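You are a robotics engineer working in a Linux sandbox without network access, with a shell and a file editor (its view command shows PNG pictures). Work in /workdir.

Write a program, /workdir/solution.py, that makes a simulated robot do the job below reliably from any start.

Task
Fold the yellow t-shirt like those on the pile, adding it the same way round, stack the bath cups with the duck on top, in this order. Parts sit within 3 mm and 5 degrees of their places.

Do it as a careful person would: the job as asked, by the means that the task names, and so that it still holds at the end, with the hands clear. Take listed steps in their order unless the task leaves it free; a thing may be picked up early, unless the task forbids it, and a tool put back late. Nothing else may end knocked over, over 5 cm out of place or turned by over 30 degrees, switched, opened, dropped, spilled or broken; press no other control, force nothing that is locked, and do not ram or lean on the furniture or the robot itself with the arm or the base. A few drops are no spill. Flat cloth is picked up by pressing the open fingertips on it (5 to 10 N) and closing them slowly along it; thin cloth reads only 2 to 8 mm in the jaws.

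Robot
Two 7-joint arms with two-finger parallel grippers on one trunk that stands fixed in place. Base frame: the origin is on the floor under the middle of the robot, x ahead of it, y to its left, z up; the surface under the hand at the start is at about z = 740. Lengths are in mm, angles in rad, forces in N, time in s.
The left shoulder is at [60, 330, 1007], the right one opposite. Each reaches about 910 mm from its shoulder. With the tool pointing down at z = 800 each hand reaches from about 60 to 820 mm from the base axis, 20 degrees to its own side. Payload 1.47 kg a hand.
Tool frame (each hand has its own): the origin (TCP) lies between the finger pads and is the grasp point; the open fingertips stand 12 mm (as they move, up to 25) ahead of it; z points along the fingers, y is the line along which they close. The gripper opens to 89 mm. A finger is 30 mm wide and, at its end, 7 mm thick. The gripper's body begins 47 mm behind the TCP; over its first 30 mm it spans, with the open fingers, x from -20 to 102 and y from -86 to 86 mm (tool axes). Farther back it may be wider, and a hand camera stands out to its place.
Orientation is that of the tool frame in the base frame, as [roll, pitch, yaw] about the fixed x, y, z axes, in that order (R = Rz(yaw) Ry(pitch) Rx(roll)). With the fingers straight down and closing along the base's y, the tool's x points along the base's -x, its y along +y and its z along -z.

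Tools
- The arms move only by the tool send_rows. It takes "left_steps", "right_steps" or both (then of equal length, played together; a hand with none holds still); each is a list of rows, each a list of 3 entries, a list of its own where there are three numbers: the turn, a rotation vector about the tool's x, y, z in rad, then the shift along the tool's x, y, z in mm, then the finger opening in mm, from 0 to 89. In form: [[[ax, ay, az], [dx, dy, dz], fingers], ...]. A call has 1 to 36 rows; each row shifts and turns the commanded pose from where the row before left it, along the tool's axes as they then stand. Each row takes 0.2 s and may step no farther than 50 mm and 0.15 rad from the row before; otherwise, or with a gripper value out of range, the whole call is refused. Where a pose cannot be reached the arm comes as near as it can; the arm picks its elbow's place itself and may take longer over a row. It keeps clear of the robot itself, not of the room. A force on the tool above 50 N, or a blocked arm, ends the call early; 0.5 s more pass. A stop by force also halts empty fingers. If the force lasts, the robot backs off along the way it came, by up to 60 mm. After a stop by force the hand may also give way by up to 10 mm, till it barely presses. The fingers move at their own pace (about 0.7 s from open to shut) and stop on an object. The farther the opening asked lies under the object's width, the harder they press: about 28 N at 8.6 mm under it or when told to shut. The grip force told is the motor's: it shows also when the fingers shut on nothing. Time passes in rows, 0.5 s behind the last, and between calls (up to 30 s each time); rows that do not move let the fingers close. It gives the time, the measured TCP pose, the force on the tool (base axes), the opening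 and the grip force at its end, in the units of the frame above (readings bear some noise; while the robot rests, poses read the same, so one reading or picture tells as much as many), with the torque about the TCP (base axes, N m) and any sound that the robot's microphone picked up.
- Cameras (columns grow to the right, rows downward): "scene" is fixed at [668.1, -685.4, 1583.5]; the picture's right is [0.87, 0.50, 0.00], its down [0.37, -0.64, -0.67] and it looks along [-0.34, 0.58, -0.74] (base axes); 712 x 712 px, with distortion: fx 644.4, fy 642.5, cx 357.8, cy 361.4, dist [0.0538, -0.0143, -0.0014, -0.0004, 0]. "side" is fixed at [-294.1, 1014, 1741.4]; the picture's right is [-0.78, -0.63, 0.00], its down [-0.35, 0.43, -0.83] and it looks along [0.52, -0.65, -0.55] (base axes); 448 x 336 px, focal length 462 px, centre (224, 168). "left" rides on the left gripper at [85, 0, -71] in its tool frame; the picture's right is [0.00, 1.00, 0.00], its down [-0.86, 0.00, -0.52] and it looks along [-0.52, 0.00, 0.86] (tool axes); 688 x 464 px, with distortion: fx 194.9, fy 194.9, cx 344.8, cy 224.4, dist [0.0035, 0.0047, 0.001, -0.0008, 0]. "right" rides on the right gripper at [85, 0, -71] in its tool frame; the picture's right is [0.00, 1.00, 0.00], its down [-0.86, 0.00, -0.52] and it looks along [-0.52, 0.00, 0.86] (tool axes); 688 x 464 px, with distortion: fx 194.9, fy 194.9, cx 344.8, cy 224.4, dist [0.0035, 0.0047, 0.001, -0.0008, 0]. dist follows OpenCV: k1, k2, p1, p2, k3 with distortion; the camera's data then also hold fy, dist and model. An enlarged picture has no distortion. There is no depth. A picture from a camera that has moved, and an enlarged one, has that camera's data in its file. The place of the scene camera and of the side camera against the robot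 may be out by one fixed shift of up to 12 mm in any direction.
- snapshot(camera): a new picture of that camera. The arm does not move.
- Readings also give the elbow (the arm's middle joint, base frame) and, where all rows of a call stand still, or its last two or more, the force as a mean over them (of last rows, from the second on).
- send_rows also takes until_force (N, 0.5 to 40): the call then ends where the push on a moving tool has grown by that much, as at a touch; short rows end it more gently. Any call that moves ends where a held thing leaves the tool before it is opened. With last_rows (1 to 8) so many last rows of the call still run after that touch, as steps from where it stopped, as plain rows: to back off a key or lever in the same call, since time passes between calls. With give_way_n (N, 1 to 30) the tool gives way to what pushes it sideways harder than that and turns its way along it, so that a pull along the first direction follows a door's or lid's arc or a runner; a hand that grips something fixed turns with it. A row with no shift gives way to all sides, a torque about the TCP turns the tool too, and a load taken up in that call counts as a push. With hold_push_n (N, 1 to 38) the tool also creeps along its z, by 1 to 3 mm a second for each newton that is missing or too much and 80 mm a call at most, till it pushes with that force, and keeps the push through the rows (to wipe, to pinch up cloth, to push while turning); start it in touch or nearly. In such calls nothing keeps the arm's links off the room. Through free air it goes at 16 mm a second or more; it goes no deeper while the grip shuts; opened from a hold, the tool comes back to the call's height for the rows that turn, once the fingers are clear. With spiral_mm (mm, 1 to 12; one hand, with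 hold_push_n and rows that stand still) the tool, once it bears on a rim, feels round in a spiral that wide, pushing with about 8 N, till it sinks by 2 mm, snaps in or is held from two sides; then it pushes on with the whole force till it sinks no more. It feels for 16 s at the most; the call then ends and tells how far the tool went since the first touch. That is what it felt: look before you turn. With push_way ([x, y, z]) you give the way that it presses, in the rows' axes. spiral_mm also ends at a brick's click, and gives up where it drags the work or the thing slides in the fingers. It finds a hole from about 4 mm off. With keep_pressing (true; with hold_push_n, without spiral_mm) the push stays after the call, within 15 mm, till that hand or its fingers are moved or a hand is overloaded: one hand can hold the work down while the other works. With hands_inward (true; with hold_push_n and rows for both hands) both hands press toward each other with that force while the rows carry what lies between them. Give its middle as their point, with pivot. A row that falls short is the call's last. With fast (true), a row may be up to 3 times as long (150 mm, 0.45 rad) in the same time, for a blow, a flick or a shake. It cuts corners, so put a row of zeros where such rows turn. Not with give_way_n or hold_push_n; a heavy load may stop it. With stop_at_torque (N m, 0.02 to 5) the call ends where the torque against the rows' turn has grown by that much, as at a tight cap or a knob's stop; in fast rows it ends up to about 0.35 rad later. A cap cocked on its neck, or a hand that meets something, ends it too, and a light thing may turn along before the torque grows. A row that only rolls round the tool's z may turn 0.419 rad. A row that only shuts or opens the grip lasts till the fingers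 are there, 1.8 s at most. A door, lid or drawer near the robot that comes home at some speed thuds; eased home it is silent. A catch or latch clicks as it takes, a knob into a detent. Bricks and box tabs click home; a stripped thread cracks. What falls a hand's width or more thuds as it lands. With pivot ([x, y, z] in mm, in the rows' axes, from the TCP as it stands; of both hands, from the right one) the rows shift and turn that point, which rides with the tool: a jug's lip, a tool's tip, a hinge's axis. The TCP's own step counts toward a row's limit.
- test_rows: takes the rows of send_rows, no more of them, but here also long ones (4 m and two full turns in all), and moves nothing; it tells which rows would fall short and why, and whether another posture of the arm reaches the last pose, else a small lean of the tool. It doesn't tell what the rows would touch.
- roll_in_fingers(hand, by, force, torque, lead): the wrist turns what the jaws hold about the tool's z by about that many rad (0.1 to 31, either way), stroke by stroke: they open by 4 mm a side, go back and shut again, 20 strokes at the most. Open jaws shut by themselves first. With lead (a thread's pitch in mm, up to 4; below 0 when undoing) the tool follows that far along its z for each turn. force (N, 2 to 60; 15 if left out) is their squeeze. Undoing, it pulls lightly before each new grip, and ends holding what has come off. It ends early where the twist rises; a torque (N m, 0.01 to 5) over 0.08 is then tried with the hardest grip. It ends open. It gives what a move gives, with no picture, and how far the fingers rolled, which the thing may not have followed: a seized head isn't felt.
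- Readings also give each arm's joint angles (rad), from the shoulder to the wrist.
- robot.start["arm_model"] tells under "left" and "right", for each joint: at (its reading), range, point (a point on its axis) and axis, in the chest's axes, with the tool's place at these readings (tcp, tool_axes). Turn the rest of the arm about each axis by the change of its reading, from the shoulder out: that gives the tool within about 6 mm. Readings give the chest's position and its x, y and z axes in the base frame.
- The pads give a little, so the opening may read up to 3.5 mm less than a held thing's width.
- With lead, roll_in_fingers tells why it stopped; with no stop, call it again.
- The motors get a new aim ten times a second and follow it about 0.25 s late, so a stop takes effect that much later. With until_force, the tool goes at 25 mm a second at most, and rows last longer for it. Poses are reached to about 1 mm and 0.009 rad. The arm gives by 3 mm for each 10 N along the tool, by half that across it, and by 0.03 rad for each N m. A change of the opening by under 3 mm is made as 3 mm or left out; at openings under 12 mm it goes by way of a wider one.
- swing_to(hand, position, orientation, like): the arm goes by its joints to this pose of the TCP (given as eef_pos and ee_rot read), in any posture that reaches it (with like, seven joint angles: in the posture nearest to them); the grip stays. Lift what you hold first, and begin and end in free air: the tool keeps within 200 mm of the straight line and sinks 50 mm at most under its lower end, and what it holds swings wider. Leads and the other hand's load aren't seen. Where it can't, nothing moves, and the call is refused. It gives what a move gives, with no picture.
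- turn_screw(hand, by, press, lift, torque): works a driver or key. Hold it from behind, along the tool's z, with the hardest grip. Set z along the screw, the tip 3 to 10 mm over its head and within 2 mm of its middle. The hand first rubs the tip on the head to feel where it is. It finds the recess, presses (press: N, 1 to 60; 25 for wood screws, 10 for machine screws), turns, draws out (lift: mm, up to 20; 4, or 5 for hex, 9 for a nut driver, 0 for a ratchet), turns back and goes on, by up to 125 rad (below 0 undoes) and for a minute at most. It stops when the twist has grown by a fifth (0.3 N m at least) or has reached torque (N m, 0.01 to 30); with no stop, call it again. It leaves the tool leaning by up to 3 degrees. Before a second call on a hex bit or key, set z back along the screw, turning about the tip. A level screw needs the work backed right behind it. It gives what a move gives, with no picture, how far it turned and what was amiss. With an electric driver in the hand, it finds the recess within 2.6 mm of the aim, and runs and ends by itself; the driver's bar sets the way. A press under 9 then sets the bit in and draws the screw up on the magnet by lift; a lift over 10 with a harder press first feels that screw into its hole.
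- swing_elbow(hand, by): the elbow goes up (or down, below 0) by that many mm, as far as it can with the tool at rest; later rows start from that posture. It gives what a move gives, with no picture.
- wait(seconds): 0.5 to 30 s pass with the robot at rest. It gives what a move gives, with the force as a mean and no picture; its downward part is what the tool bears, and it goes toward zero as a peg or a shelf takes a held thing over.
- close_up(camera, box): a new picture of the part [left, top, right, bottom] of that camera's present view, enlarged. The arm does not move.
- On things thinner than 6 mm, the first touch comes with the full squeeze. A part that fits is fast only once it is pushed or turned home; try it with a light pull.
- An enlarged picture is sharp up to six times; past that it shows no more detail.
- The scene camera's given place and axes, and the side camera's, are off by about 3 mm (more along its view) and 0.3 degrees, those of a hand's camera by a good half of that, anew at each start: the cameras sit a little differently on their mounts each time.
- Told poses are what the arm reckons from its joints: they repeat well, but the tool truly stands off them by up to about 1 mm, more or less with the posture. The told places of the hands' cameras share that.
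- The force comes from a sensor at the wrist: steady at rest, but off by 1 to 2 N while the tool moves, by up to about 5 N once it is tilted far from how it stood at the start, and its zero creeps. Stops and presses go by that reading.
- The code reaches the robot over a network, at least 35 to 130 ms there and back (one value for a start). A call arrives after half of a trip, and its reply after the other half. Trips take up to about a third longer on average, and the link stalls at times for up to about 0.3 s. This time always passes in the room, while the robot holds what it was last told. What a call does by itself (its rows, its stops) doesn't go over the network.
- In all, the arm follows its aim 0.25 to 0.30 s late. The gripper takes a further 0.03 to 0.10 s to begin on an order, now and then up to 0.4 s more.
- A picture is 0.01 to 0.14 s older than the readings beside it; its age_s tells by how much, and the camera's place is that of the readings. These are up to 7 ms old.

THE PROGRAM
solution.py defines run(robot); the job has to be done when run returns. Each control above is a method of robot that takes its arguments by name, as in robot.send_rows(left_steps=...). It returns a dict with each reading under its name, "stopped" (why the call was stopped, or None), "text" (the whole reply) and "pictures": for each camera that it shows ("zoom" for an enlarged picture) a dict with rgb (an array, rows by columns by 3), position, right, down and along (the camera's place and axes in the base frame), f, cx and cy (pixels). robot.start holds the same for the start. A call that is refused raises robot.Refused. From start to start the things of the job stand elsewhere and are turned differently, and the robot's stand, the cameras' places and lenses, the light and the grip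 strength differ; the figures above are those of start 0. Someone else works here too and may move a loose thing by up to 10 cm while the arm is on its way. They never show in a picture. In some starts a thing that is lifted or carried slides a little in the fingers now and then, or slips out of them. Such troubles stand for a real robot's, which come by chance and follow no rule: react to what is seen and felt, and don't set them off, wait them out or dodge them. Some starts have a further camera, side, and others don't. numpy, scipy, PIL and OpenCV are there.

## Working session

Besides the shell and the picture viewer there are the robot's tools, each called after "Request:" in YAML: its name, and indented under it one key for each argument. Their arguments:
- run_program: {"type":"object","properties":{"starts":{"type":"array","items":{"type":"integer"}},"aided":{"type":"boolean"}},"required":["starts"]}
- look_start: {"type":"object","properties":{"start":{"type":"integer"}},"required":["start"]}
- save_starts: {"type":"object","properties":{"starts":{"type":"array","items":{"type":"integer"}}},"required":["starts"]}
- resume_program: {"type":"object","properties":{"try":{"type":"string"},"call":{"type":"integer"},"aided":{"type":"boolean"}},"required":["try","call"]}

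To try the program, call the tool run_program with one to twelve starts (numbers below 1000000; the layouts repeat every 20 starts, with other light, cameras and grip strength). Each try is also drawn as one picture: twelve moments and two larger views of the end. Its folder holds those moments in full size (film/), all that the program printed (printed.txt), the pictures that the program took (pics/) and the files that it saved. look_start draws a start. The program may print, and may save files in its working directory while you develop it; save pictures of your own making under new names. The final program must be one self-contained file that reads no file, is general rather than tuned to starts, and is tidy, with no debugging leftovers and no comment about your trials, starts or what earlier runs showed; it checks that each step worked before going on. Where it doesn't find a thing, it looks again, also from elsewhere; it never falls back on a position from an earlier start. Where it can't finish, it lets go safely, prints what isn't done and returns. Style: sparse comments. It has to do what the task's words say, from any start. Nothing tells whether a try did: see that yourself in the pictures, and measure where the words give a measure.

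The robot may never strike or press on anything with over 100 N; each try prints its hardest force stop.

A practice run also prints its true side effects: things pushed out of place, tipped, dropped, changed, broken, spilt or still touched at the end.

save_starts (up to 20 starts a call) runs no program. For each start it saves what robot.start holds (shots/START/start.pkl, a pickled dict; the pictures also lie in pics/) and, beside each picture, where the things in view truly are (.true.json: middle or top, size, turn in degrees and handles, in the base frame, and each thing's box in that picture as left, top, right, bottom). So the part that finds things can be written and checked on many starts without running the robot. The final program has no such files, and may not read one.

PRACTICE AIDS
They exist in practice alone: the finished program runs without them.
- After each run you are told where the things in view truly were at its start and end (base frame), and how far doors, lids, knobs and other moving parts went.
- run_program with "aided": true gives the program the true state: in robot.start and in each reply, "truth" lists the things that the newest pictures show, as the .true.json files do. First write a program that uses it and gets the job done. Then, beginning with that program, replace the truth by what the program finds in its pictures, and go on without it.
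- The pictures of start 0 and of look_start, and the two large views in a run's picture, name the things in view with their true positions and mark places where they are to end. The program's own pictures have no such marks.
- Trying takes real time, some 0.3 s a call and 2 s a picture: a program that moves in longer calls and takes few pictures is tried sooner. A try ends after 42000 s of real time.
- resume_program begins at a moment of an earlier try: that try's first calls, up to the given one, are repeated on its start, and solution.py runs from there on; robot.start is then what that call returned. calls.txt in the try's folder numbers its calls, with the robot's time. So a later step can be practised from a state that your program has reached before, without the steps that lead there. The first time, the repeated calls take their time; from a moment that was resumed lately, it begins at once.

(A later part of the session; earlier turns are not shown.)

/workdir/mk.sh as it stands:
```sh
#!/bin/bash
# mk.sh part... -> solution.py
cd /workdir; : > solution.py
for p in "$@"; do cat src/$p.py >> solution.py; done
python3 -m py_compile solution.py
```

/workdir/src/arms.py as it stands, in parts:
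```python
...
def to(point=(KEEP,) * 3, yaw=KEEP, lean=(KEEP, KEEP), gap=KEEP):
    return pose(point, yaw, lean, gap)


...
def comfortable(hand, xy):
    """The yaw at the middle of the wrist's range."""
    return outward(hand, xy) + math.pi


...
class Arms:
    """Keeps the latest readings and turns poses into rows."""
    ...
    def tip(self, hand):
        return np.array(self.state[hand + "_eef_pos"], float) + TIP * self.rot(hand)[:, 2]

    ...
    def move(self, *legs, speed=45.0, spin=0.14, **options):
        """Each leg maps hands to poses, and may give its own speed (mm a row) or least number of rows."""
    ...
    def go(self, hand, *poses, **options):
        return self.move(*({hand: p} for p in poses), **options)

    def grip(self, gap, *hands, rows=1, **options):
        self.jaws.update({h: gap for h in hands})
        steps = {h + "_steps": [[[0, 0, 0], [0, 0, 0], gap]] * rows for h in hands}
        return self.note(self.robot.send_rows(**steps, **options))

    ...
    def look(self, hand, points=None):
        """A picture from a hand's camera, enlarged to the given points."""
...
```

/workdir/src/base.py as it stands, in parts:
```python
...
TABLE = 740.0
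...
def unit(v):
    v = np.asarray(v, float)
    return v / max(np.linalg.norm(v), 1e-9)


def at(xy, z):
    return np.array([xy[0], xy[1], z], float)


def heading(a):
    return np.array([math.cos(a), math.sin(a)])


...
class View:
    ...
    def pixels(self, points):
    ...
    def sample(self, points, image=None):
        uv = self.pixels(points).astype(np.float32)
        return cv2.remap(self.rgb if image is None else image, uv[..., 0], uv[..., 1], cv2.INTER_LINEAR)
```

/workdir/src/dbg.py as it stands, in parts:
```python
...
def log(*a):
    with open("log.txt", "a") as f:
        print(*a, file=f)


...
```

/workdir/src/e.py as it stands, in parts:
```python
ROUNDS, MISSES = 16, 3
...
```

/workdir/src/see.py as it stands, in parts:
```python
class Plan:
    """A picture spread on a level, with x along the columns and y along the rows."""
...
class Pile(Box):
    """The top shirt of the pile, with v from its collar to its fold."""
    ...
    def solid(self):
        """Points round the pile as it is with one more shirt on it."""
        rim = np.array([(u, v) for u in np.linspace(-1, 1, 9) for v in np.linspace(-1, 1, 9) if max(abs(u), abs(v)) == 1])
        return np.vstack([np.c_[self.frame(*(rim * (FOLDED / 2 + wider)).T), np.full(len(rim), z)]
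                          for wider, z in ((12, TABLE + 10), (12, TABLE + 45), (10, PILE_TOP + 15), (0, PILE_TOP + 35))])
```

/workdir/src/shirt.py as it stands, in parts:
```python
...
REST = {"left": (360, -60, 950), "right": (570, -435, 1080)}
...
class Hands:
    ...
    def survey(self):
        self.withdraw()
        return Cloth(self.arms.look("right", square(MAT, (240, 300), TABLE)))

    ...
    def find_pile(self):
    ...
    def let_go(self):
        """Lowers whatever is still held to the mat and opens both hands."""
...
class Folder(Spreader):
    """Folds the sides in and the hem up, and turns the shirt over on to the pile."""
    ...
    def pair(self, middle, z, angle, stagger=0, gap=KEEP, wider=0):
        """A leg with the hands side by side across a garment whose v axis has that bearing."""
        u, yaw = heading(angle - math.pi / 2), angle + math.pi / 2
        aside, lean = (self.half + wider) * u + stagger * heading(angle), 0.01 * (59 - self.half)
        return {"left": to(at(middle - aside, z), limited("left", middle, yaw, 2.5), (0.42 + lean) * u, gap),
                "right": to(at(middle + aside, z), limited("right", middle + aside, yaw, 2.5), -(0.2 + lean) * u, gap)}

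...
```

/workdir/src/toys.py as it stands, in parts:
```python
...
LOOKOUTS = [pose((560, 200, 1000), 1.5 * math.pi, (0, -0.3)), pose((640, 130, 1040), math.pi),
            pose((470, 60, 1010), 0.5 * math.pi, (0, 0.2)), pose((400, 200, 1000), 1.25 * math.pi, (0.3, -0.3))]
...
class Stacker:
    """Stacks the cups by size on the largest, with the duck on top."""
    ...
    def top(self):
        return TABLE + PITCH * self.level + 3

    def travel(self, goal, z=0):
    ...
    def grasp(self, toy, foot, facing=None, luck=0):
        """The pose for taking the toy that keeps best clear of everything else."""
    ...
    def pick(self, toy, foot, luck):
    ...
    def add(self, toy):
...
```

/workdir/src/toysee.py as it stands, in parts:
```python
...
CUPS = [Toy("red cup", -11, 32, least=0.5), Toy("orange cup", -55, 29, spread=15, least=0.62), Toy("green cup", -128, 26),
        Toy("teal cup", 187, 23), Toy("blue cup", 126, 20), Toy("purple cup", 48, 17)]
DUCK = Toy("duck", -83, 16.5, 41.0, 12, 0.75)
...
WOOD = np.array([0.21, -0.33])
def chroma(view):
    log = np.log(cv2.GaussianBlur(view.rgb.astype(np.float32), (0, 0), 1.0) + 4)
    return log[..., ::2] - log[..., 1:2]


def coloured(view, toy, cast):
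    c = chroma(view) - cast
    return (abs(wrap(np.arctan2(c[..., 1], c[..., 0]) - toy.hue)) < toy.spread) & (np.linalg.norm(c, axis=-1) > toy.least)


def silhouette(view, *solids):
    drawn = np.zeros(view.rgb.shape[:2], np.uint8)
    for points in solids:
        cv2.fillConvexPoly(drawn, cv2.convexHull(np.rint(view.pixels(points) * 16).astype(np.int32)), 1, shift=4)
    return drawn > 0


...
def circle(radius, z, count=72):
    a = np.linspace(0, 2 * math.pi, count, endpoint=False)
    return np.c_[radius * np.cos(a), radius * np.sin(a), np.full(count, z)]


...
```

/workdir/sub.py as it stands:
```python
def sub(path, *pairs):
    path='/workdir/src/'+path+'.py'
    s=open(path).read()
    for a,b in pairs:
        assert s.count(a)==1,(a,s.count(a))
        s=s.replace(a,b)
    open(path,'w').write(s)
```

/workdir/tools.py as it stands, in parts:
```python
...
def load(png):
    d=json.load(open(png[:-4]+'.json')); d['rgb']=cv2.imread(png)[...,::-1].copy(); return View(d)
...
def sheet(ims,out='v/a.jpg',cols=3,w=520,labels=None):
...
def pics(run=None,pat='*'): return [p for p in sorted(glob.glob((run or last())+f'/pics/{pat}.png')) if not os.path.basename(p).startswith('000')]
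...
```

View /workdir/v/a.jpg

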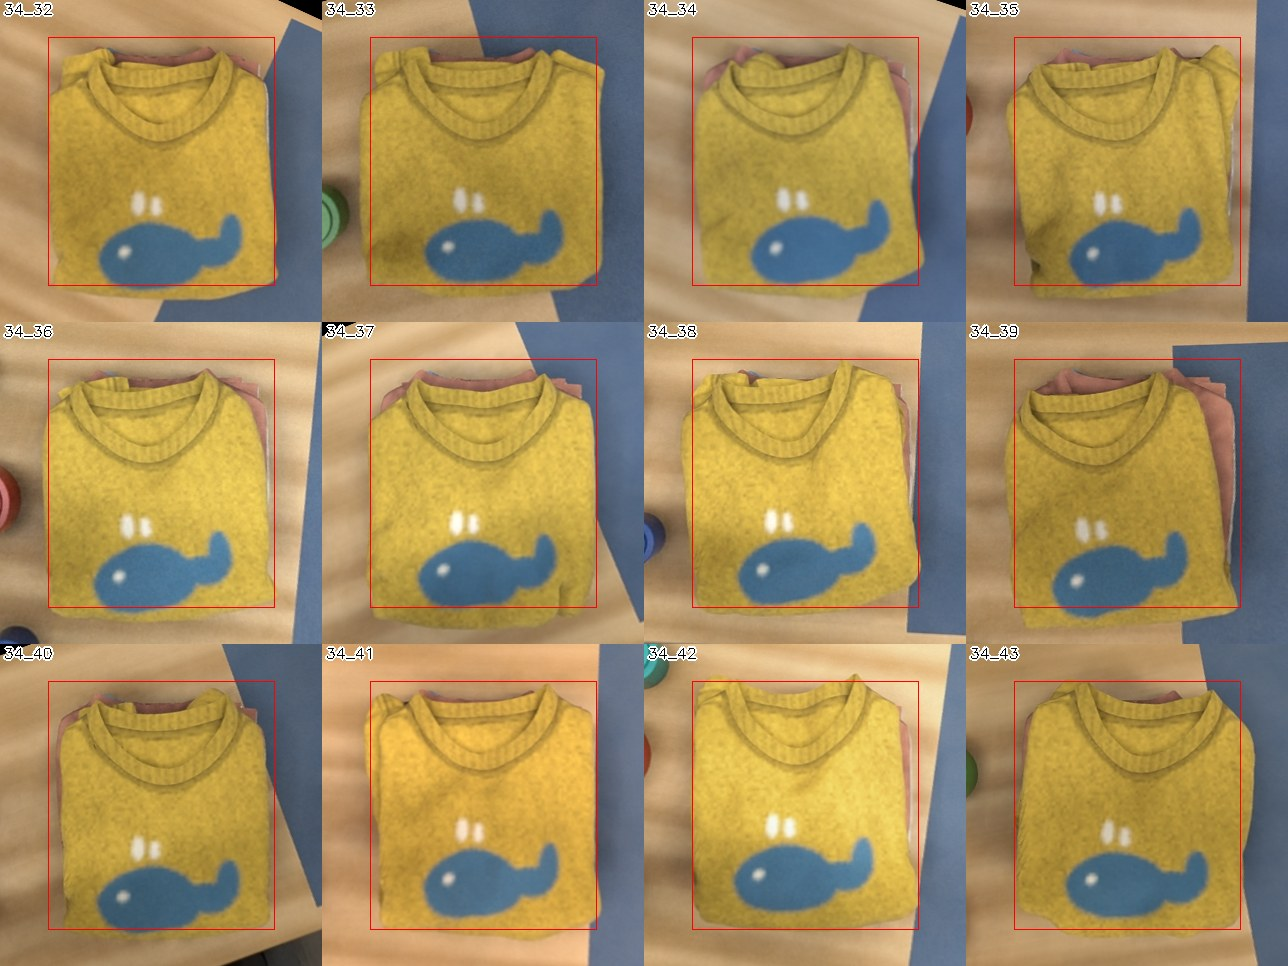

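```bash
cd /workdir && sed -n '/# survey/,$p' runs/034_start38/log.txt | grep -B14 "did not get there" | cut -c1-200; grep -n "" runs/034_start38/calls.txt | sed -n '222,232p'; cat tools.py
```

```text
  # grasp [15, 15, [597, 112, 748, 3.01, -0.0, 0.0, 62]]
  # measure teal cup False ['598.2', '114.5', '744.3'] 0.0 2.31
  # measure green cup False ['501.3', '128.6', '804.3'] 0.0 2.71
  # measure teal cup True ['463.3', '180.5', '856.4'] 0.01 2.31
  # seat [0.64, 0.53, -0.09] True
  # measure teal cup False ['502.1', '128.8', '834.0'] 0.0 2.36
  # off [0.83, 0.15, -0.26]
  # survey {'teal cup': [502, 144], 'blue cup': [386, 82], 'purple cup': [601, 204], 'duck': [458, 227]}
  # grasp [13, 15, [386, 82, 748, 4.74, 0.0, -0.0, 56]]
  # measure blue cup False ['391.8', '89.5', '744.8'] 0.0 2.52
   ! ['heard: thud']
[4202|452.1] NOT ARRIVED L[434 142 889] y3.24 l0.00 o34.6 f[0.1 0.1 0.5] R[ 569 -435 1081] y3.14 l0.00 o89.0 f[0.1 0.2 0.5] e-520 STOP stopped in row 16 (left hand): the held thing left the tool; the 
   q [-0.42, -0.16, 0.86, 2.31, 0.15, 0.94, 0.44] [-1.2, 0.92, 1.85, 1.38, -0.95, 1.91, 0.39]
      ["left joints allow a turn about the tool's z of: [3.491, -3.316]", 'heard: thud', 'stopped in row 16 (left hand): the held thing left the tool; the commanded pose is now the measured one']
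  # trouble the left hand did not get there: stopped in row 16 (left hand): the held thing left the tool; the commanded pose is now the measured one
222:222 448.3 s send_rows
223:223 452.1 s send_rows
224:224 455.7 s send_rows
225:225 458.2 s send_rows
226:226 459.4 s send_rows
227:227 462.1 s send_rows
228:228 462.1 s close_up
229:229 465.9 s send_rows
230:230 466.0 s close_up
231:231 469.5 s send_rows
232:232 469.6 s close_up
import sys,json,glob,os,pickle
exec(open('/workdir/src/base.py').read())
np.set_printoptions(precision=1, suppress=True, linewidth=200)
def load(png):
    d=json.load(open(png[:-4]+'.json')); d['rgb']=cv2.imread(png)[...,::-1].copy(); return View(d)
def ortho(v,x0,x1,y0,y1,z=740,s=1.0,grid=True):
    # picture: up = +x, left = +y
    xs=np.arange(x1,x0,-s); ys=np.arange(y1,y0,-s)
    P=np.stack(np.broadcast_arrays(xs[:,None],ys[None],z),-1)
    im=v.sample(P).copy()
    if grid:
        for x in range(int(np.ceil(x0/100))*100,int(x1),100):
            for y in range(int(np.ceil(y0/100))*100,int(y1),100):
                c=(int((y1-y)/s),int((x1-x)/s)); cv2.drawMarker(im,c,(255,255,255),cv2.MARKER_CROSS,7,1)
        for x in range(int(np.ceil(x0/100))*100,int(x1),100): cv2.putText(im,str(x),(0,int((x1-x)/s)),0,0.4,(255,0,0))
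        for y in range(int(np.ceil(y0/100))*100,int(y1),100): cv2.putText(im,str(y),(int((y1-y)/s)-12,10),0,0.4,(255,0,0))
    return im
def sheet(ims,out='v/a.jpg',cols=3,w=520,labels=None):
    ims=[cv2.resize(i,(w,int(i.shape[0]*w/i.shape[1])),interpolation=cv2.INTER_AREA) for i in ims]
    if labels:
        for i,l in zip(ims,labels): cv2.putText(i,str(l),(3,14),0,0.5,(255,255,255),3);cv2.putText(i,str(l),(3,14),0,0.5,(0,0,0),1)
    rows=[]
    for k in range(0,len(ims),cols):
        r=ims[k:k+cols]; h=max(i.shape[0] for i in r)
        r=[np.pad(i,((0,h-i.shape[0]),(0,0),(0,0))) for i in r]
        r+= [np.zeros_like(r[0])]*(cols-len(r)); rows.append(np.hstack(r))
    cv2.imwrite('/workdir/'+out,np.vstack(rows)[...,::-1],[cv2.IMWRITE_JPEG_QUALITY,88])
def last(k=-1): return sorted(glob.glob('/workdir/runs/*'))[k]
def pics(run=None,pat='*'): return [p for p in sorted(glob.glob((run or last())+f'/pics/{pat}.png')) if not os.path.basename(p).startswith('000')]
if __name__=='__main__':
    # tools.py run pattern cols width
    a=sys.argv[1:]+[None]*4
    run=last() if a[0] in (None,'-') else glob.glob(f'/workdir/runs/{a[0]}*')[0]
    ps=pics(run,a[1] or '*')
    sheet([load(p).rgb for p in ps],cols=int(a[2] or 4),w=int(a[3] or 400),labels=[os.path.basename(p)[:-4] for p in ps])
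def newest():
    n=os.path.basename(last()).split('_')[0]
    return sorted(glob.glob(f'/workdir/runs/{n}_*'))
def show(pat='*',cols=4,w=480,runs=None,sl=slice(None)):
    ps=sum([pics(r,pat)[sl] for r in (runs or newest())],[])
    sheet([fit(load(p).rgb) for p in ps],cols=cols,w=w,labels=[p.split('/')[-3][4:]+' '+os.path.basename(p)[:-4] for p in ps])
def fit(im):
    h,w=im.shape[:2]
    return im if h<w*0.8 else np.pad(im,((0,0),(int(w*0.24),)*2,(0,0)))
def tail(n,cols=3,w=560,crop=(40,400,60,600),run=None):
    ps=pics(run)[-n:]
    ims=[load(p).rgb for p in ps]
    ims=[i[crop[0]:crop[1],crop[2]:crop[3]] if 'scene' in p else i for i,p in zip(ims,ps)]
    sheet(ims,cols=cols,w=w,labels=[os.path.basename(p)[:-4] for p in ps])
```

```bash
cd /workdir && python3 - <<'EOF'
from tools import *
ps=pics('runs/034_start38','*')[-28:]
ps=[ps[i] for i in (3,4,5,6,7,8)]
print(ps)
sheet([load(p).rgb for p in ps],cols=3,w=560,labels=[os.path.basename(p) for p in ps])
EOF
```

```text
['runs/034_start38/pics/259_zoom.png', 'runs/034_start38/pics/269_zoom.png', 'runs/034_start38/pics/271_zoom.png', 'runs/034_start38/pics/273_zoom.png', 'runs/034_start38/pics/275_zoom.png', 'runs/034_start38/pics/278_zoom.png']
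```

View /workdir/v/a.jpg

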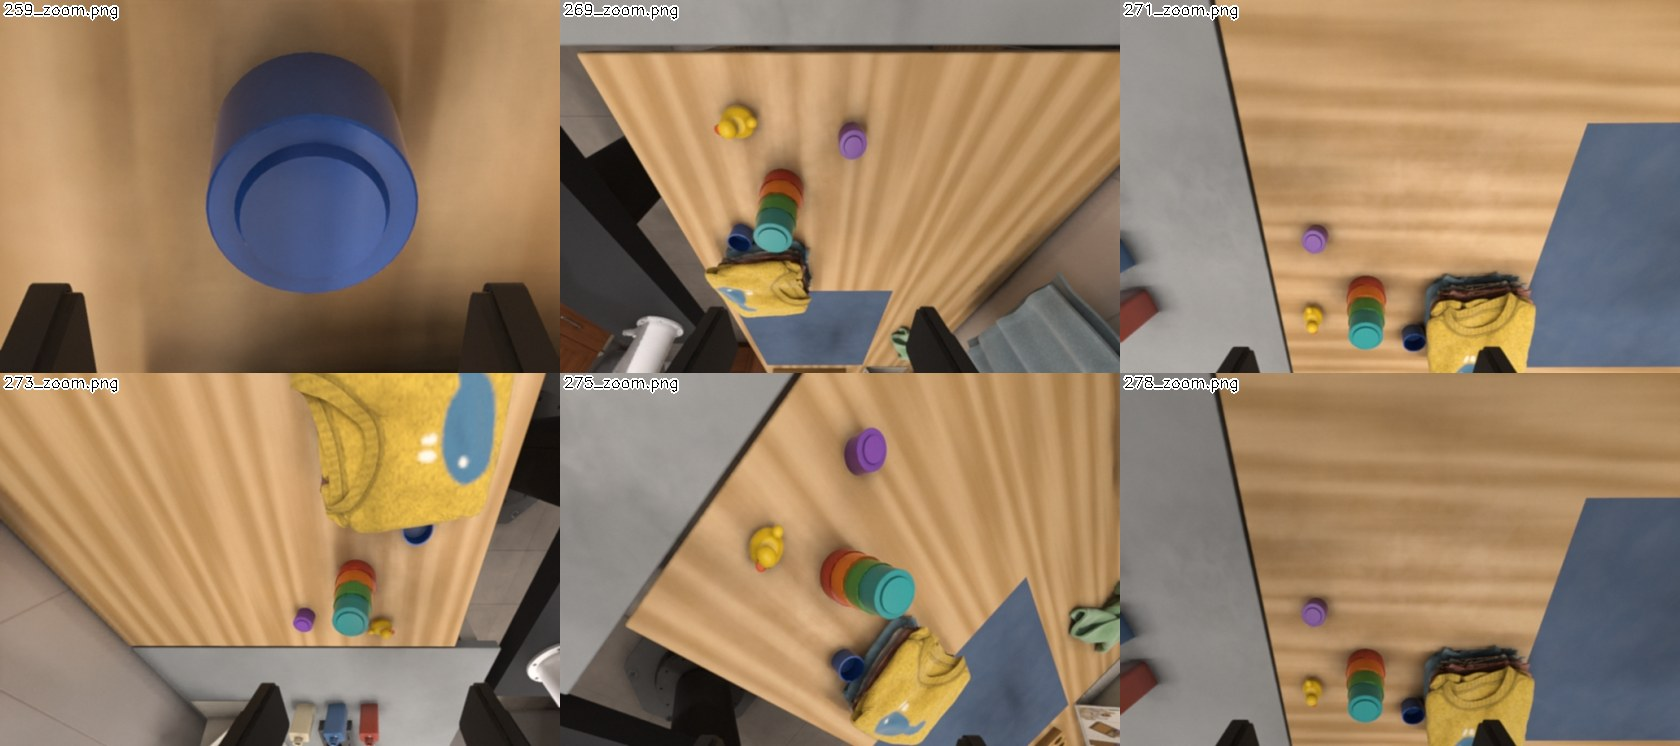

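```bash
cd /workdir && python3 - <<'EOF'
from sub import sub
sub('shirt',
("((80, 56 + folded / 2), 19)","((80, 59 + folded / 2), 19)"),
("((-105, 950), (-48, 927), (20, 870), (54, 816))","((-105, 950), (-50, 927), (16, 870), (50, 816))"),
("A.move(self.pair(P(0, 69), 830, angle), self.pair(P(0, 69), 920, angle))","A.move(self.pair(P(0, 65), 830, angle), self.pair(P(0, 65), 920, angle))"))
EOF
cat > src/drop.py <<'EOF'


ROUNDS = MISSES = 0
def truth_of(A, toy):
    for t in A.state.get("truth", []):
        if toy.name.split()[0] in t["name"] and ("cup" in t["name"] or "duck" in t["name"]):
            return t


def run(robot):
    import json
    A = Arms(robot)
    rng = np.random.default_rng(int(A.state["pictures"]["scene"]["rgb"].sum()))
    folder = Folder(A)
    folder.find_pile()
    A.go("right", to(REST["right"], math.pi))
    S = Stacker(A, folder.pile)
    for cup in CUPS[1:int(rng.integers(1, 4))]:
        S.add(cup)
        S.level += 1
    records = []
    for k, toy in enumerate(CUPS[S.level:] + [DUCK]):
        try:
            S.survey(toy, 0)
            S.pick(toy, at(S.places[toy], TABLE), 0)
            yaw = comfortable("left", S.tower) - 0.5 + rng.uniform(-1.5, 1.5)
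            hover = S.tower + 64 * heading(yaw)
            z = TABLE + 30 * (S.level + k) + 31
            way = unit(hover - A.tip("left")[:2])
            S.travel(to(at(hover - 100 * way, max(z, S.top() + 26)), yaw, rng.uniform(-0.2, 0.2) * heading(yaw)))
            A.go("left", to(at(hover - rng.uniform(45, 90) * way, A.tip("left")[2])), to(at(hover, A.tip("left")[2]), gap=2 * toy.radius + 12))
            S.taken_from = None
            A.grip(89, "left", rows=4)
            S.travel(np.r_[LOOKOUTS[1][:6], 89])
            A.look("left")
            t = truth_of(A, toy)
            log("DROP", toy.name, z - TABLE, hover.round(), t and {k: t[k] for k in ("centre", "tilt", "yaw") if k in t})
            if t and t["centre"][2] > 700:
                xy = np.array(t["centre"][:2])
                for luck in (0, 14):
                    s = S.grasp(toy, at(xy, TABLE), None, luck)
                    S.travel(s + np.r_[0, 0, 65, np.zeros(4)])
                    v = A.look("left", np.vstack([circle(toy.radius + 25, z) + at(xy, TABLE) for z in (-5, 2 * toy.radius + 3)]))
                    records.append((toy.name, truth_of(A, toy) or t, v.rgb, v.origin, v.axes, v.K, S.cast))
        except Trouble as e:
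            log("trouble", toy.name, e)
            S.let_go()
    import pickle
    pickle.dump(records, open("drops.pkl", "wb"))
EOF
./mk.sh base arms see toysee dbg shirt toys main drop && python3 -c "import solution" && echo ok
```

```text
ok
```

Request:
run_program:
  starts: [38,44,45,46,47,48]
  aided: true

```text
start 38: the program ran to its end; ended at 205 s after 113 calls; force stops 0; side effects: bath duck on the floor; picture: runs/035_start38/film.png
truly, at the start (base frame, mm): yellow t-shirt middle [416.0, -413.0, 762.0], its own corners (two of the hem, then the upper outer ends) [[443.0, -366.0, 742.0], [473.0, -426.0, 742.0], [445.0, -461.0, 741.0], [350.0, -334.0, 741.0]], the middle of its top edge [423.0, -442.0, 770.0], 28% lying open; orange bath cup middle [365.0, 193.0, 756.0], turned 99.0 degrees; green bath cup middle [674.0, 22.0, 756.0], turned 111.0 degrees; teal bath cup middle [596.0, 115.0, 756.0], turned 59.0 degrees; blue bath cup middle [392.0, 87.0, 756.0], turned 90.0 degrees; purple bath cup middle [600.0, 204.0, 756.0], turned 93.0 degrees; toy duck middle [459.0, 224.0, 760.0], turned -82.0 degrees; red bath cup middle [500.0, 130.0, 756.0], turned 90.0 degrees; folded pink t-shirt middle [449.0, -52.0, 790.0], turned -86.0 degrees; folded cream t-shirt middle [453.0, -56.0, 770.0], turned -85.0 degrees; folded blue t-shirt middle [458.0, -51.0, 750.0], turned -88.0 degrees; hand towel middle [932.0, -105.0, 965.0], its own corners [[937.0, -246.0, 828.0], [944.0, 35.0, 835.0], [924.0, 27.0, 853.0], [924.0, -244.0, 859.0]], 8% lying open; green flannel middle [892.0, -464.0, 762.0], its own corners [[977.0, -437.0, 744.0], [895.0, -491.0, 743.0], [961.0, -499.0, 761.0], [804.0, -338.0, 745.0]], 23% lying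 open
truly, at the end (base frame, mm):

start 44: the program ran to its end; ended at 213 s after 111 calls; force stops 0; side effects: none; picture: runs/035_start44/film.png
truly, at the start (base frame, mm): yellow t-shirt middle [416.0, -413.0, 762.0], its own corners (two of the hem, then the upper outer ends) [[443.0, -366.0, 742.0], [473.0, -426.0, 742.0], [445.0, -461.0, 741.0], [350.0, -334.0, 741.0]], the middle of its top edge [423.0, -442.0, 770.0], 28% lying open; orange bath cup middle [377.0, 214.0, 756.0], turned 86.0 degrees; green bath cup middle [702.0, 131.0, 756.0], turned 101.0 degrees; teal bath cup middle [588.0, 145.0, 756.0], turned 63.0 degrees; blue bath cup middle [388.0, 123.0, 756.0], turned 73.0 degrees; purple bath cup middle [635.0, 222.0, 756.0], turned 109.0 degrees; toy duck middle [561.0, 224.0, 760.0], turned -44.0 degrees; red bath cup middle [500.0, 130.0, 756.0], turned 90.0 degrees; folded pink t-shirt middle [507.0, -43.0, 790.0], turned -103.0 degrees; folded cream t-shirt middle [506.0, -59.0, 770.0], turned -102.0 degrees; folded blue t-shirt middle [513.0, -55.0, 750.0], turned -104.0 degrees; red square bottle middle [485.0, 525.0, 792.0], turned -87.0 degrees
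truly, at the end (base frame, mm):

start 45: the program ran to its end; ended at 190 s after 107 calls; force stops 0; side effects: bath duck on the floor; picture: runs/035_start45/film.png
truly, at the start (base frame, mm): yellow t-shirt middle [424.0, -397.0, 762.0], its own corners (two of the hem, then the upper outer ends) [[397.0, -444.0, 742.0], [367.0, -384.0, 742.0], [395.0, -349.0, 741.0], [491.0, -475.0, 741.0]], the middle of its top edge [417.0, -368.0, 770.0], 28% lying open; orange bath cup middle [377.0, 227.0, 756.0], turned 95.0 degrees; green bath cup middle [631.0, 156.0, 756.0], turned 115.0 degrees; teal bath cup middle [535.0, 222.0, 756.0], turned 95.0 degrees; blue bath cup middle [409.0, 121.0, 756.0], turned 70.0 degrees; purple bath cup middle [738.0, 130.0, 756.0], turned 113.0 degrees; toy duck middle [464.0, 231.0, 760.0], turned -61.0 degrees; red bath cup middle [500.0, 130.0, 756.0], turned 90.0 degrees; folded pink t-shirt middle [608.0, -113.0, 790.0], turned -109.0 degrees; folded cream t-shirt middle [607.0, -129.0, 770.0], turned -108.0 degrees; folded blue t-shirt middle [614.0, -125.0, 750.0], turned -110.0 degrees
truly, at the end (base frame, mm): yellow t-shirt middle [424.0, -397.0, 762.0], its own corners (two of the hem, then the upper outer ends) [[397.0, -444.0, 742.0], [367.0, -384.0, 742.0], [395.0, -349.0, 741.0], [491.0, -475.0, 741.0]], the middle of its top edge [417.0, -368.0, 770.0], 28% lying open; orange bath cup middle [500.0, 130.0, 786.0], turned 60.0 degrees; green bath cup middle [501.0, 130.0, 816.0], turned 79.0 degrees; teal bath cup middle [480.0, 196.0, 756.0], turned 42.0 degrees; blue bath cup middle [358.0, 143.0, 761.0], turned -95.0 degrees; purple bath cup middle [469.0, 437.0, 758.0], turned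 138.0 degrees; toy duck middle [-364.0, -275.0, 20.0], turned -46.0 degrees; red bath cup middle [500.0, 130.0, 756.0], turned 90.0 degrees; folded pink t-shirt middle [608.0, -113.0, 790.0], turned -109.0 degrees; hand towel middle [932.0, -105.0, 965.0], its own corners [[937.0, -246.0, 828.0], [944.0, 35.0, 835.0], [924.0, 27.0, 853.0], [924.0, -244.0, 859.0]], 8% lying open; folded cream t-shirt middle [607.0, -129.0, 770.0], turned -108.0 degrees; folded blue t-shirt middle [614.0, -125.0, 750.0], turned -110.0 degrees

start 46: the program ran to its end; ended at 172 s after 95 calls; force stops 0; side effects: none; picture: runs/035_start46/film.png
truly, at the start (base frame, mm): yellow t-shirt middle [424.0, -397.0, 762.0], its own corners (two of the hem, then the upper outer ends) [[397.0, -444.0, 742.0], [367.0, -384.0, 742.0], [395.0, -349.0, 741.0], [491.0, -475.0, 741.0]], the middle of its top edge [417.0, -368.0, 770.0], 28% lying open; orange bath cup middle [362.0, 220.0, 756.0], turned 88.0 degrees; green bath cup middle [649.0, 159.0, 756.0], turned 100.0 degrees; teal bath cup middle [578.0, 204.0, 756.0], turned 92.0 degrees; blue bath cup middle [401.0, 141.0, 756.0], turned 75.0 degrees; purple bath cup middle [756.0, 105.0, 756.0], turned 80.0 degrees; toy duck middle [441.0, 224.0, 760.0], turned -63.0 degrees; folded pink t-shirt middle [468.0, -34.0, 790.0], turned -72.0 degrees; folded cream t-shirt middle [472.0, -36.0, 770.0], turned -71.0 degrees; red bath cup middle [500.0, 130.0, 756.0], turned 90.0 degrees; folded blue t-shirt middle [476.0, -28.0, 750.0], turned -74.0 degrees
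truly, at the end (base frame, mm):

start 47: the program ran to its end; ended at 188 s after 103 calls; force stops 0; side effects: bath cup purple on the floor; pump bottle is still touched; picture: runs/035_start47/film.png
truly, at the start (base frame, mm): yellow t-shirt middle [416.0, -413.0, 762.0], its own corners (two of the hem, then the upper outer ends) [[443.0, -366.0, 742.0], [473.0, -426.0, 742.0], [445.0, -461.0, 741.0], [350.0, -334.0, 741.0]], the middle of its top edge [423.0, -442.0, 770.0], 28% lying open; orange bath cup middle [362.0, 230.0, 756.0], turned 77.0 degrees; green bath cup middle [700.0, 58.0, 756.0], turned 116.0 degrees; teal bath cup middle [660.0, 145.0, 756.0], turned 56.0 degrees; blue bath cup middle [400.0, 130.0, 756.0], turned 122.0 degrees; purple bath cup middle [762.0, 142.0, 756.0], turned 81.0 degrees; toy duck middle [507.0, 231.0, 760.0], turned -73.0 degrees; red bath cup middle [500.0, 130.0, 756.0], turned 90.0 degrees; folded pink t-shirt middle [507.0, -108.0, 790.0], turned -98.0 degrees; folded cream t-shirt middle [508.0, -121.0, 770.0], turned -97.0 degrees; folded blue t-shirt middle [514.0, -117.0, 750.0], turned -100.0 degrees; red square bottle middle [485.0, 525.0, 792.0], turned -87.0 degrees; blue square bottle middle [575.0, 525.0, 792.0], turned -84.0 degrees
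truly, at the end (base frame, mm): yellow t-shirt middle [416.0, -413.0, 762.0], its own corners (two of the hem, then the upper outer ends) [[443.0, -366.0, 742.0], [473.0, -426.0, 742.0], [445.0, -461.0, 741.0], [350.0, -334.0, 741.0]], the middle of its top edge [423.0, -442.0, 770.0], 28% lying open; orange bath cup middle [383.0, 215.0, 756.0], turned 57.0 degrees; green bath cup middle [433.0, 125.0, 756.0], turned 98.0 degrees; teal bath cup middle [442.0, 254.0, 756.0], turned 46.0 degrees; blue bath cup middle [447.0, 180.0, 756.0], turned 11.0 degrees; purple bath cup middle [-37.0, 268.0, 18.0], turned -135.0 degrees; toy duck middle [657.0, 465.0, 752.0], turned 47.0 degrees; cream square bottle middle [665.0, 533.0, 793.0], turned -98.0 degrees; blue square bottle middle [575.0, 525.0, 792.0], turned -84.0 degrees; red square bottle middle [485.0, 525.0, 792.0], turned -87.0 degrees; pump spout middle [488.0, 603.0, 751.0], turned 25.0 degrees; bottle caddy middle [590.0, 710.0, 757.0], turned -90.0 degrees; pump spout middle [484.0, 685.0, 751.0], turned 10.0 degrees; leaflet middle [883.0, 700.0, 873.0], turned -90.0 degrees; pump spout middle [478.0, 768.0, 751.0], turned -15.0 degrees; red bath cup middle [490.0, 109.0, 756.0], turned 81.0 degrees

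start 48: the program ran to its end; ended at 183 s after 92 calls; force stops 0; side effects: none; picture: runs/035_start48/film.png
truly, at the start (base frame, mm): yellow t-shirt middle [428.0, -417.0, 773.0], its own corners (two of the hem, then the upper outer ends) [[373.0, -448.0, 742.0], [420.0, -435.0, 742.0], [505.0, -468.0, 744.0], [396.0, -316.0, 741.0]], the middle of its top edge [506.0, -375.0, 750.0], 24% lying open; orange bath cup middle [371.0, 202.0, 756.0], turned 109.0 degrees; green bath cup middle [692.0, 129.0, 756.0], turned 59.0 degrees; teal bath cup middle [538.0, 202.0, 756.0], turned 91.0 degrees; blue bath cup middle [355.0, 70.0, 756.0], turned 123.0 degrees; purple bath cup middle [603.0, 135.0, 756.0], turned 67.0 degrees; toy duck middle [457.0, 217.0, 760.0], turned -61.0 degrees; red bath cup middle [500.0, 130.0, 756.0], turned 90.0 degrees; folded pink t-shirt middle [562.0, -34.0, 790.0], turned -74.0 degrees; folded cream t-shirt middle [567.0, -36.0, 770.0], turned -73.0 degrees; folded blue t-shirt middle [571.0, -28.0, 750.0], turned -75.0 degrees
truly, at the end (base frame, mm): yellow t-shirt middle [428.0, -417.0, 773.0], its own corners (two of the hem, then the upper outer ends) [[373.0, -448.0, 742.0], [420.0, -435.0, 742.0], [505.0, -468.0, 744.0], [396.0, -316.0, 741.0]], the middle of its top edge [506.0, -375.0, 750.0], 24% lying open; orange bath cup middle [381.0, 110.0, 756.0], turned 110.0 degrees; green bath cup middle [572.0, 156.0, 767.0], turned 51.0 degrees; teal bath cup middle [323.0, 178.0, 764.0], turned 172.0 degrees; blue bath cup middle [351.0, 67.0, 756.0], turned 125.0 degrees; purple bath cup middle [774.0, 256.0, 756.0], turned -26.0 degrees; toy duck middle [658.0, 305.0, 760.0], turned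 -94.0 degrees; cream square bottle middle [665.0, 525.0, 792.0], turned -99.0 degrees; blue square bottle middle [575.0, 525.0, 792.0], turned -84.0 degrees; red bath cup middle [504.0, 130.0, 756.0], turned 89.0 degrees; red square bottle middle [485.0, 525.0, 792.0], turned -87.0 degrees; folded pink t-shirt middle [562.0, -34.0, 790.0], turned -74.0 degrees; folded blue t-shirt middle [571.0, -28.0, 750.0], turned -75.0 degrees; pump spout middle [488.0, 603.0, 751.0], turned 25.0 degrees; folded cream t-shirt middle [567.0, -36.0, 770.0], turned -73.0 degrees; bottle caddy middle [590.0, 710.0, 757.0], turned -90.0 degrees
```

```bash
cd /workdir && for d in runs/035*; do echo == $d; grep -E "DROP|trouble|STOP" $d/log.txt | sed "s/'centre': //; s/\.0//g" | cut -c1-150; done; python3 - <<'EOF'
from tools import *
ims=[];labs=[]
for f in sorted(glob.glob('runs/035*/drops.pkl')):
    for r in pickle.load(open(f,'rb'))[::2]:
        ims.append(r[2]); labs.append(f"{r[0][:4]} {r[1].get('tilt')}")
sheet(ims,cols=6,w=250,labels=labs)
EOF
```

```text
== runs/035_start38
DROP green cup 91 [452. 171.] {[565, 119, 756], 'tilt': 180, 'yaw': 127}
trouble green cup there is no room to take the green cup
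DROP teal cup 121 [519. 191.] {[436, 360, 756], 'tilt': 180, 'yaw': 171}
DROP blue cup 151 [465. 182.] {[434, 489, 761], 'tilt': 91, 'yaw': -152}
DROP purple cup 181 [444. 100.] None
DROP duck 211 [517. 191.] None
== runs/035_start44
DROP orange cup 61 [487. 191.] {[444, 167, 756], 'tilt': 0, 'yaw': 20}
DROP green cup 91 [463. 181.] {[543, 217, 756], 'tilt': 180, 'yaw': -110}
trouble green cup there is no room to take the green cup
DROP teal cup 121 [437. 141.] {[378, 171, 756], 'tilt': 180, 'yaw': -7}
DROP blue cup 151 [467. 184.] {[456, 69, 756], 'tilt': 180, 'yaw': 93}
trouble blue cup there is no room to take the blue cup
DROP purple cup 181 [529. 185.] None
DROP duck 211 [438. 148.] None
== runs/035_start45
DROP teal cup 121 [438. 153.] {[455, 177, 756], 'tilt': 0, 'yaw': 45}
DROP blue cup 151 [439. 109.] {[408, 155, 761], 'tilt': 91, 'yaw': -60}
DROP purple cup 181 [473. 190.] {[469, 437, 758], 'tilt': 91, 'yaw': 138}
DROP duck 211 [435. 124.] {[-364, -275, 20], 'tilt': 0, 'yaw': -46}
== runs/035_start46
DROP green cup 91 [546. 176.] None
DROP teal cup 121 [444. 158.] None
DROP blue cup 151 [438. 133.] None
[155|136.5] NOT ARRIVED L[705 121 888] y2.57 l0.15 o28 f[-0.4 -0.2  0.2] R[ 570 -435 1080] y3.14 l01 o88.8 f[ 0.   0.3 -0.3] e-490 STOP stopped in row
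trouble purple cup the left hand did not get there: stopped in row 6 (left hand): the held thing left the tool; the commanded pose is now the measured
DROP duck 211 [439. 119.] None
== runs/035_start47
DROP orange cup 61 [456. 174.] {[392, 211, 756], 'tilt': 0, 'yaw': 56}
DROP green cup 91 [441. 149.] {[438, 123, 767], 'tilt': 142, 'yaw': 62}
DROP teal cup 121 [438. 136.] {[438, 242, 756], 'tilt': 180, 'yaw': 31}
DROP blue cup 151 [464. 180.] None
DROP purple cup 181 [441. 150.] None
DROP duck 211 [539. 180.] {[657, 465, 752], 'tilt': 115, 'yaw': 47}
trouble duck the left hand did not get there: out of reach
== runs/035_start48
trouble orange cup the orange cup is not as expected
DROP green cup 91 [470. 186.] {[581, 150, 769], 'tilt': 110, 'yaw': 75}
trouble green cup there is no room to take the green cup
DROP teal cup 121 [442.  99.] {[323, 178, 764], 'tilt': 91, 'yaw': 172}
trouble blue cup something is under the fingers
DROP purple cup 181 [540. 178.] {[774, 256, 756], 'tilt': 0, 'yaw': -26}
DROP duck 211 [469. 185.] {[658, 305, 760], 'tilt': 0, 'yaw': -94}
```

View /workdir/v/a.jpg

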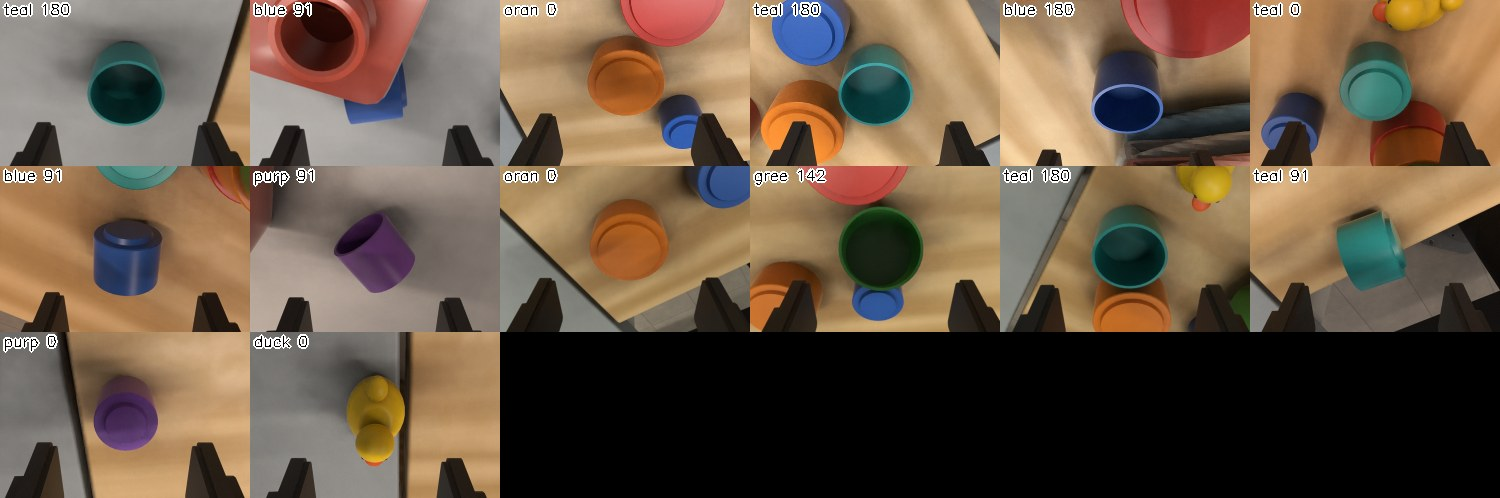

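```bash
cd /workdir; cat > /tmp/s.py <<'EOF'
import sys; sys.path.insert(0,'/workdir')
from tools import *
from contextlib import suppress
for n in ('arms','see','toysee','toys'): exec(open(f'/workdir/src/{n}.py').read())
trace=print
run='/workdir/runs/034_start38'
pile=None
for p in pics(run,'*zoom')[::-1]:
    j=json.load(open(p[:-4]+'.json'))
    if j['position'][1]<0 and j['position'][2]>1120:
        try: pile=Pile(load(p)); break
        except Trouble: pass
print(pile.middle,pile.angle)
ims=[]
for k in (269,271,273,275):
    view=load(f'{run}/pics/{k}_zoom.png')
    wood = view.sample(Plan(view, (330, 60), (800, 260), TABLE, 10).grid, chroma(view)).reshape(-1, 2)
    cast = np.median(wood[wood.any(1)], 0) - WOOD
    hidden = silhouette(view, pile.solid())
    toy=CUPS[4]
    m=coloured(view,toy,cast)
    c=chroma(view)-cast; mag=np.linalg.norm(c,axis=-1)
    im=view.rgb.copy(); im[m]=(255,255,255); im[m&(mag>0.55)]=(255,0,255); im[hidden]=im[hidden]//2
    u=view.pixels(np.array([415,45,757.])).astype(int)
    print(k,view.rgb.shape,np.median(c[u[1]-6:u[1]+6,u[0]-6:u[0]+6].reshape(-1,2),0).round(2).tolist())
    ims.append(im)
sheet(ims,cols=2,w=600)
EOF
python3 /tmp/s.py
```

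```text
[451. -50.] 3.1949670416099223
269 (459, 688, 3) [-0.24, 0.42]
271 (459, 688, 3) [-0.34, 0.5]
273 (459, 688, 3) [0.16, -0.56]
275 (459, 688, 3) [-0.4, 0.57]
```

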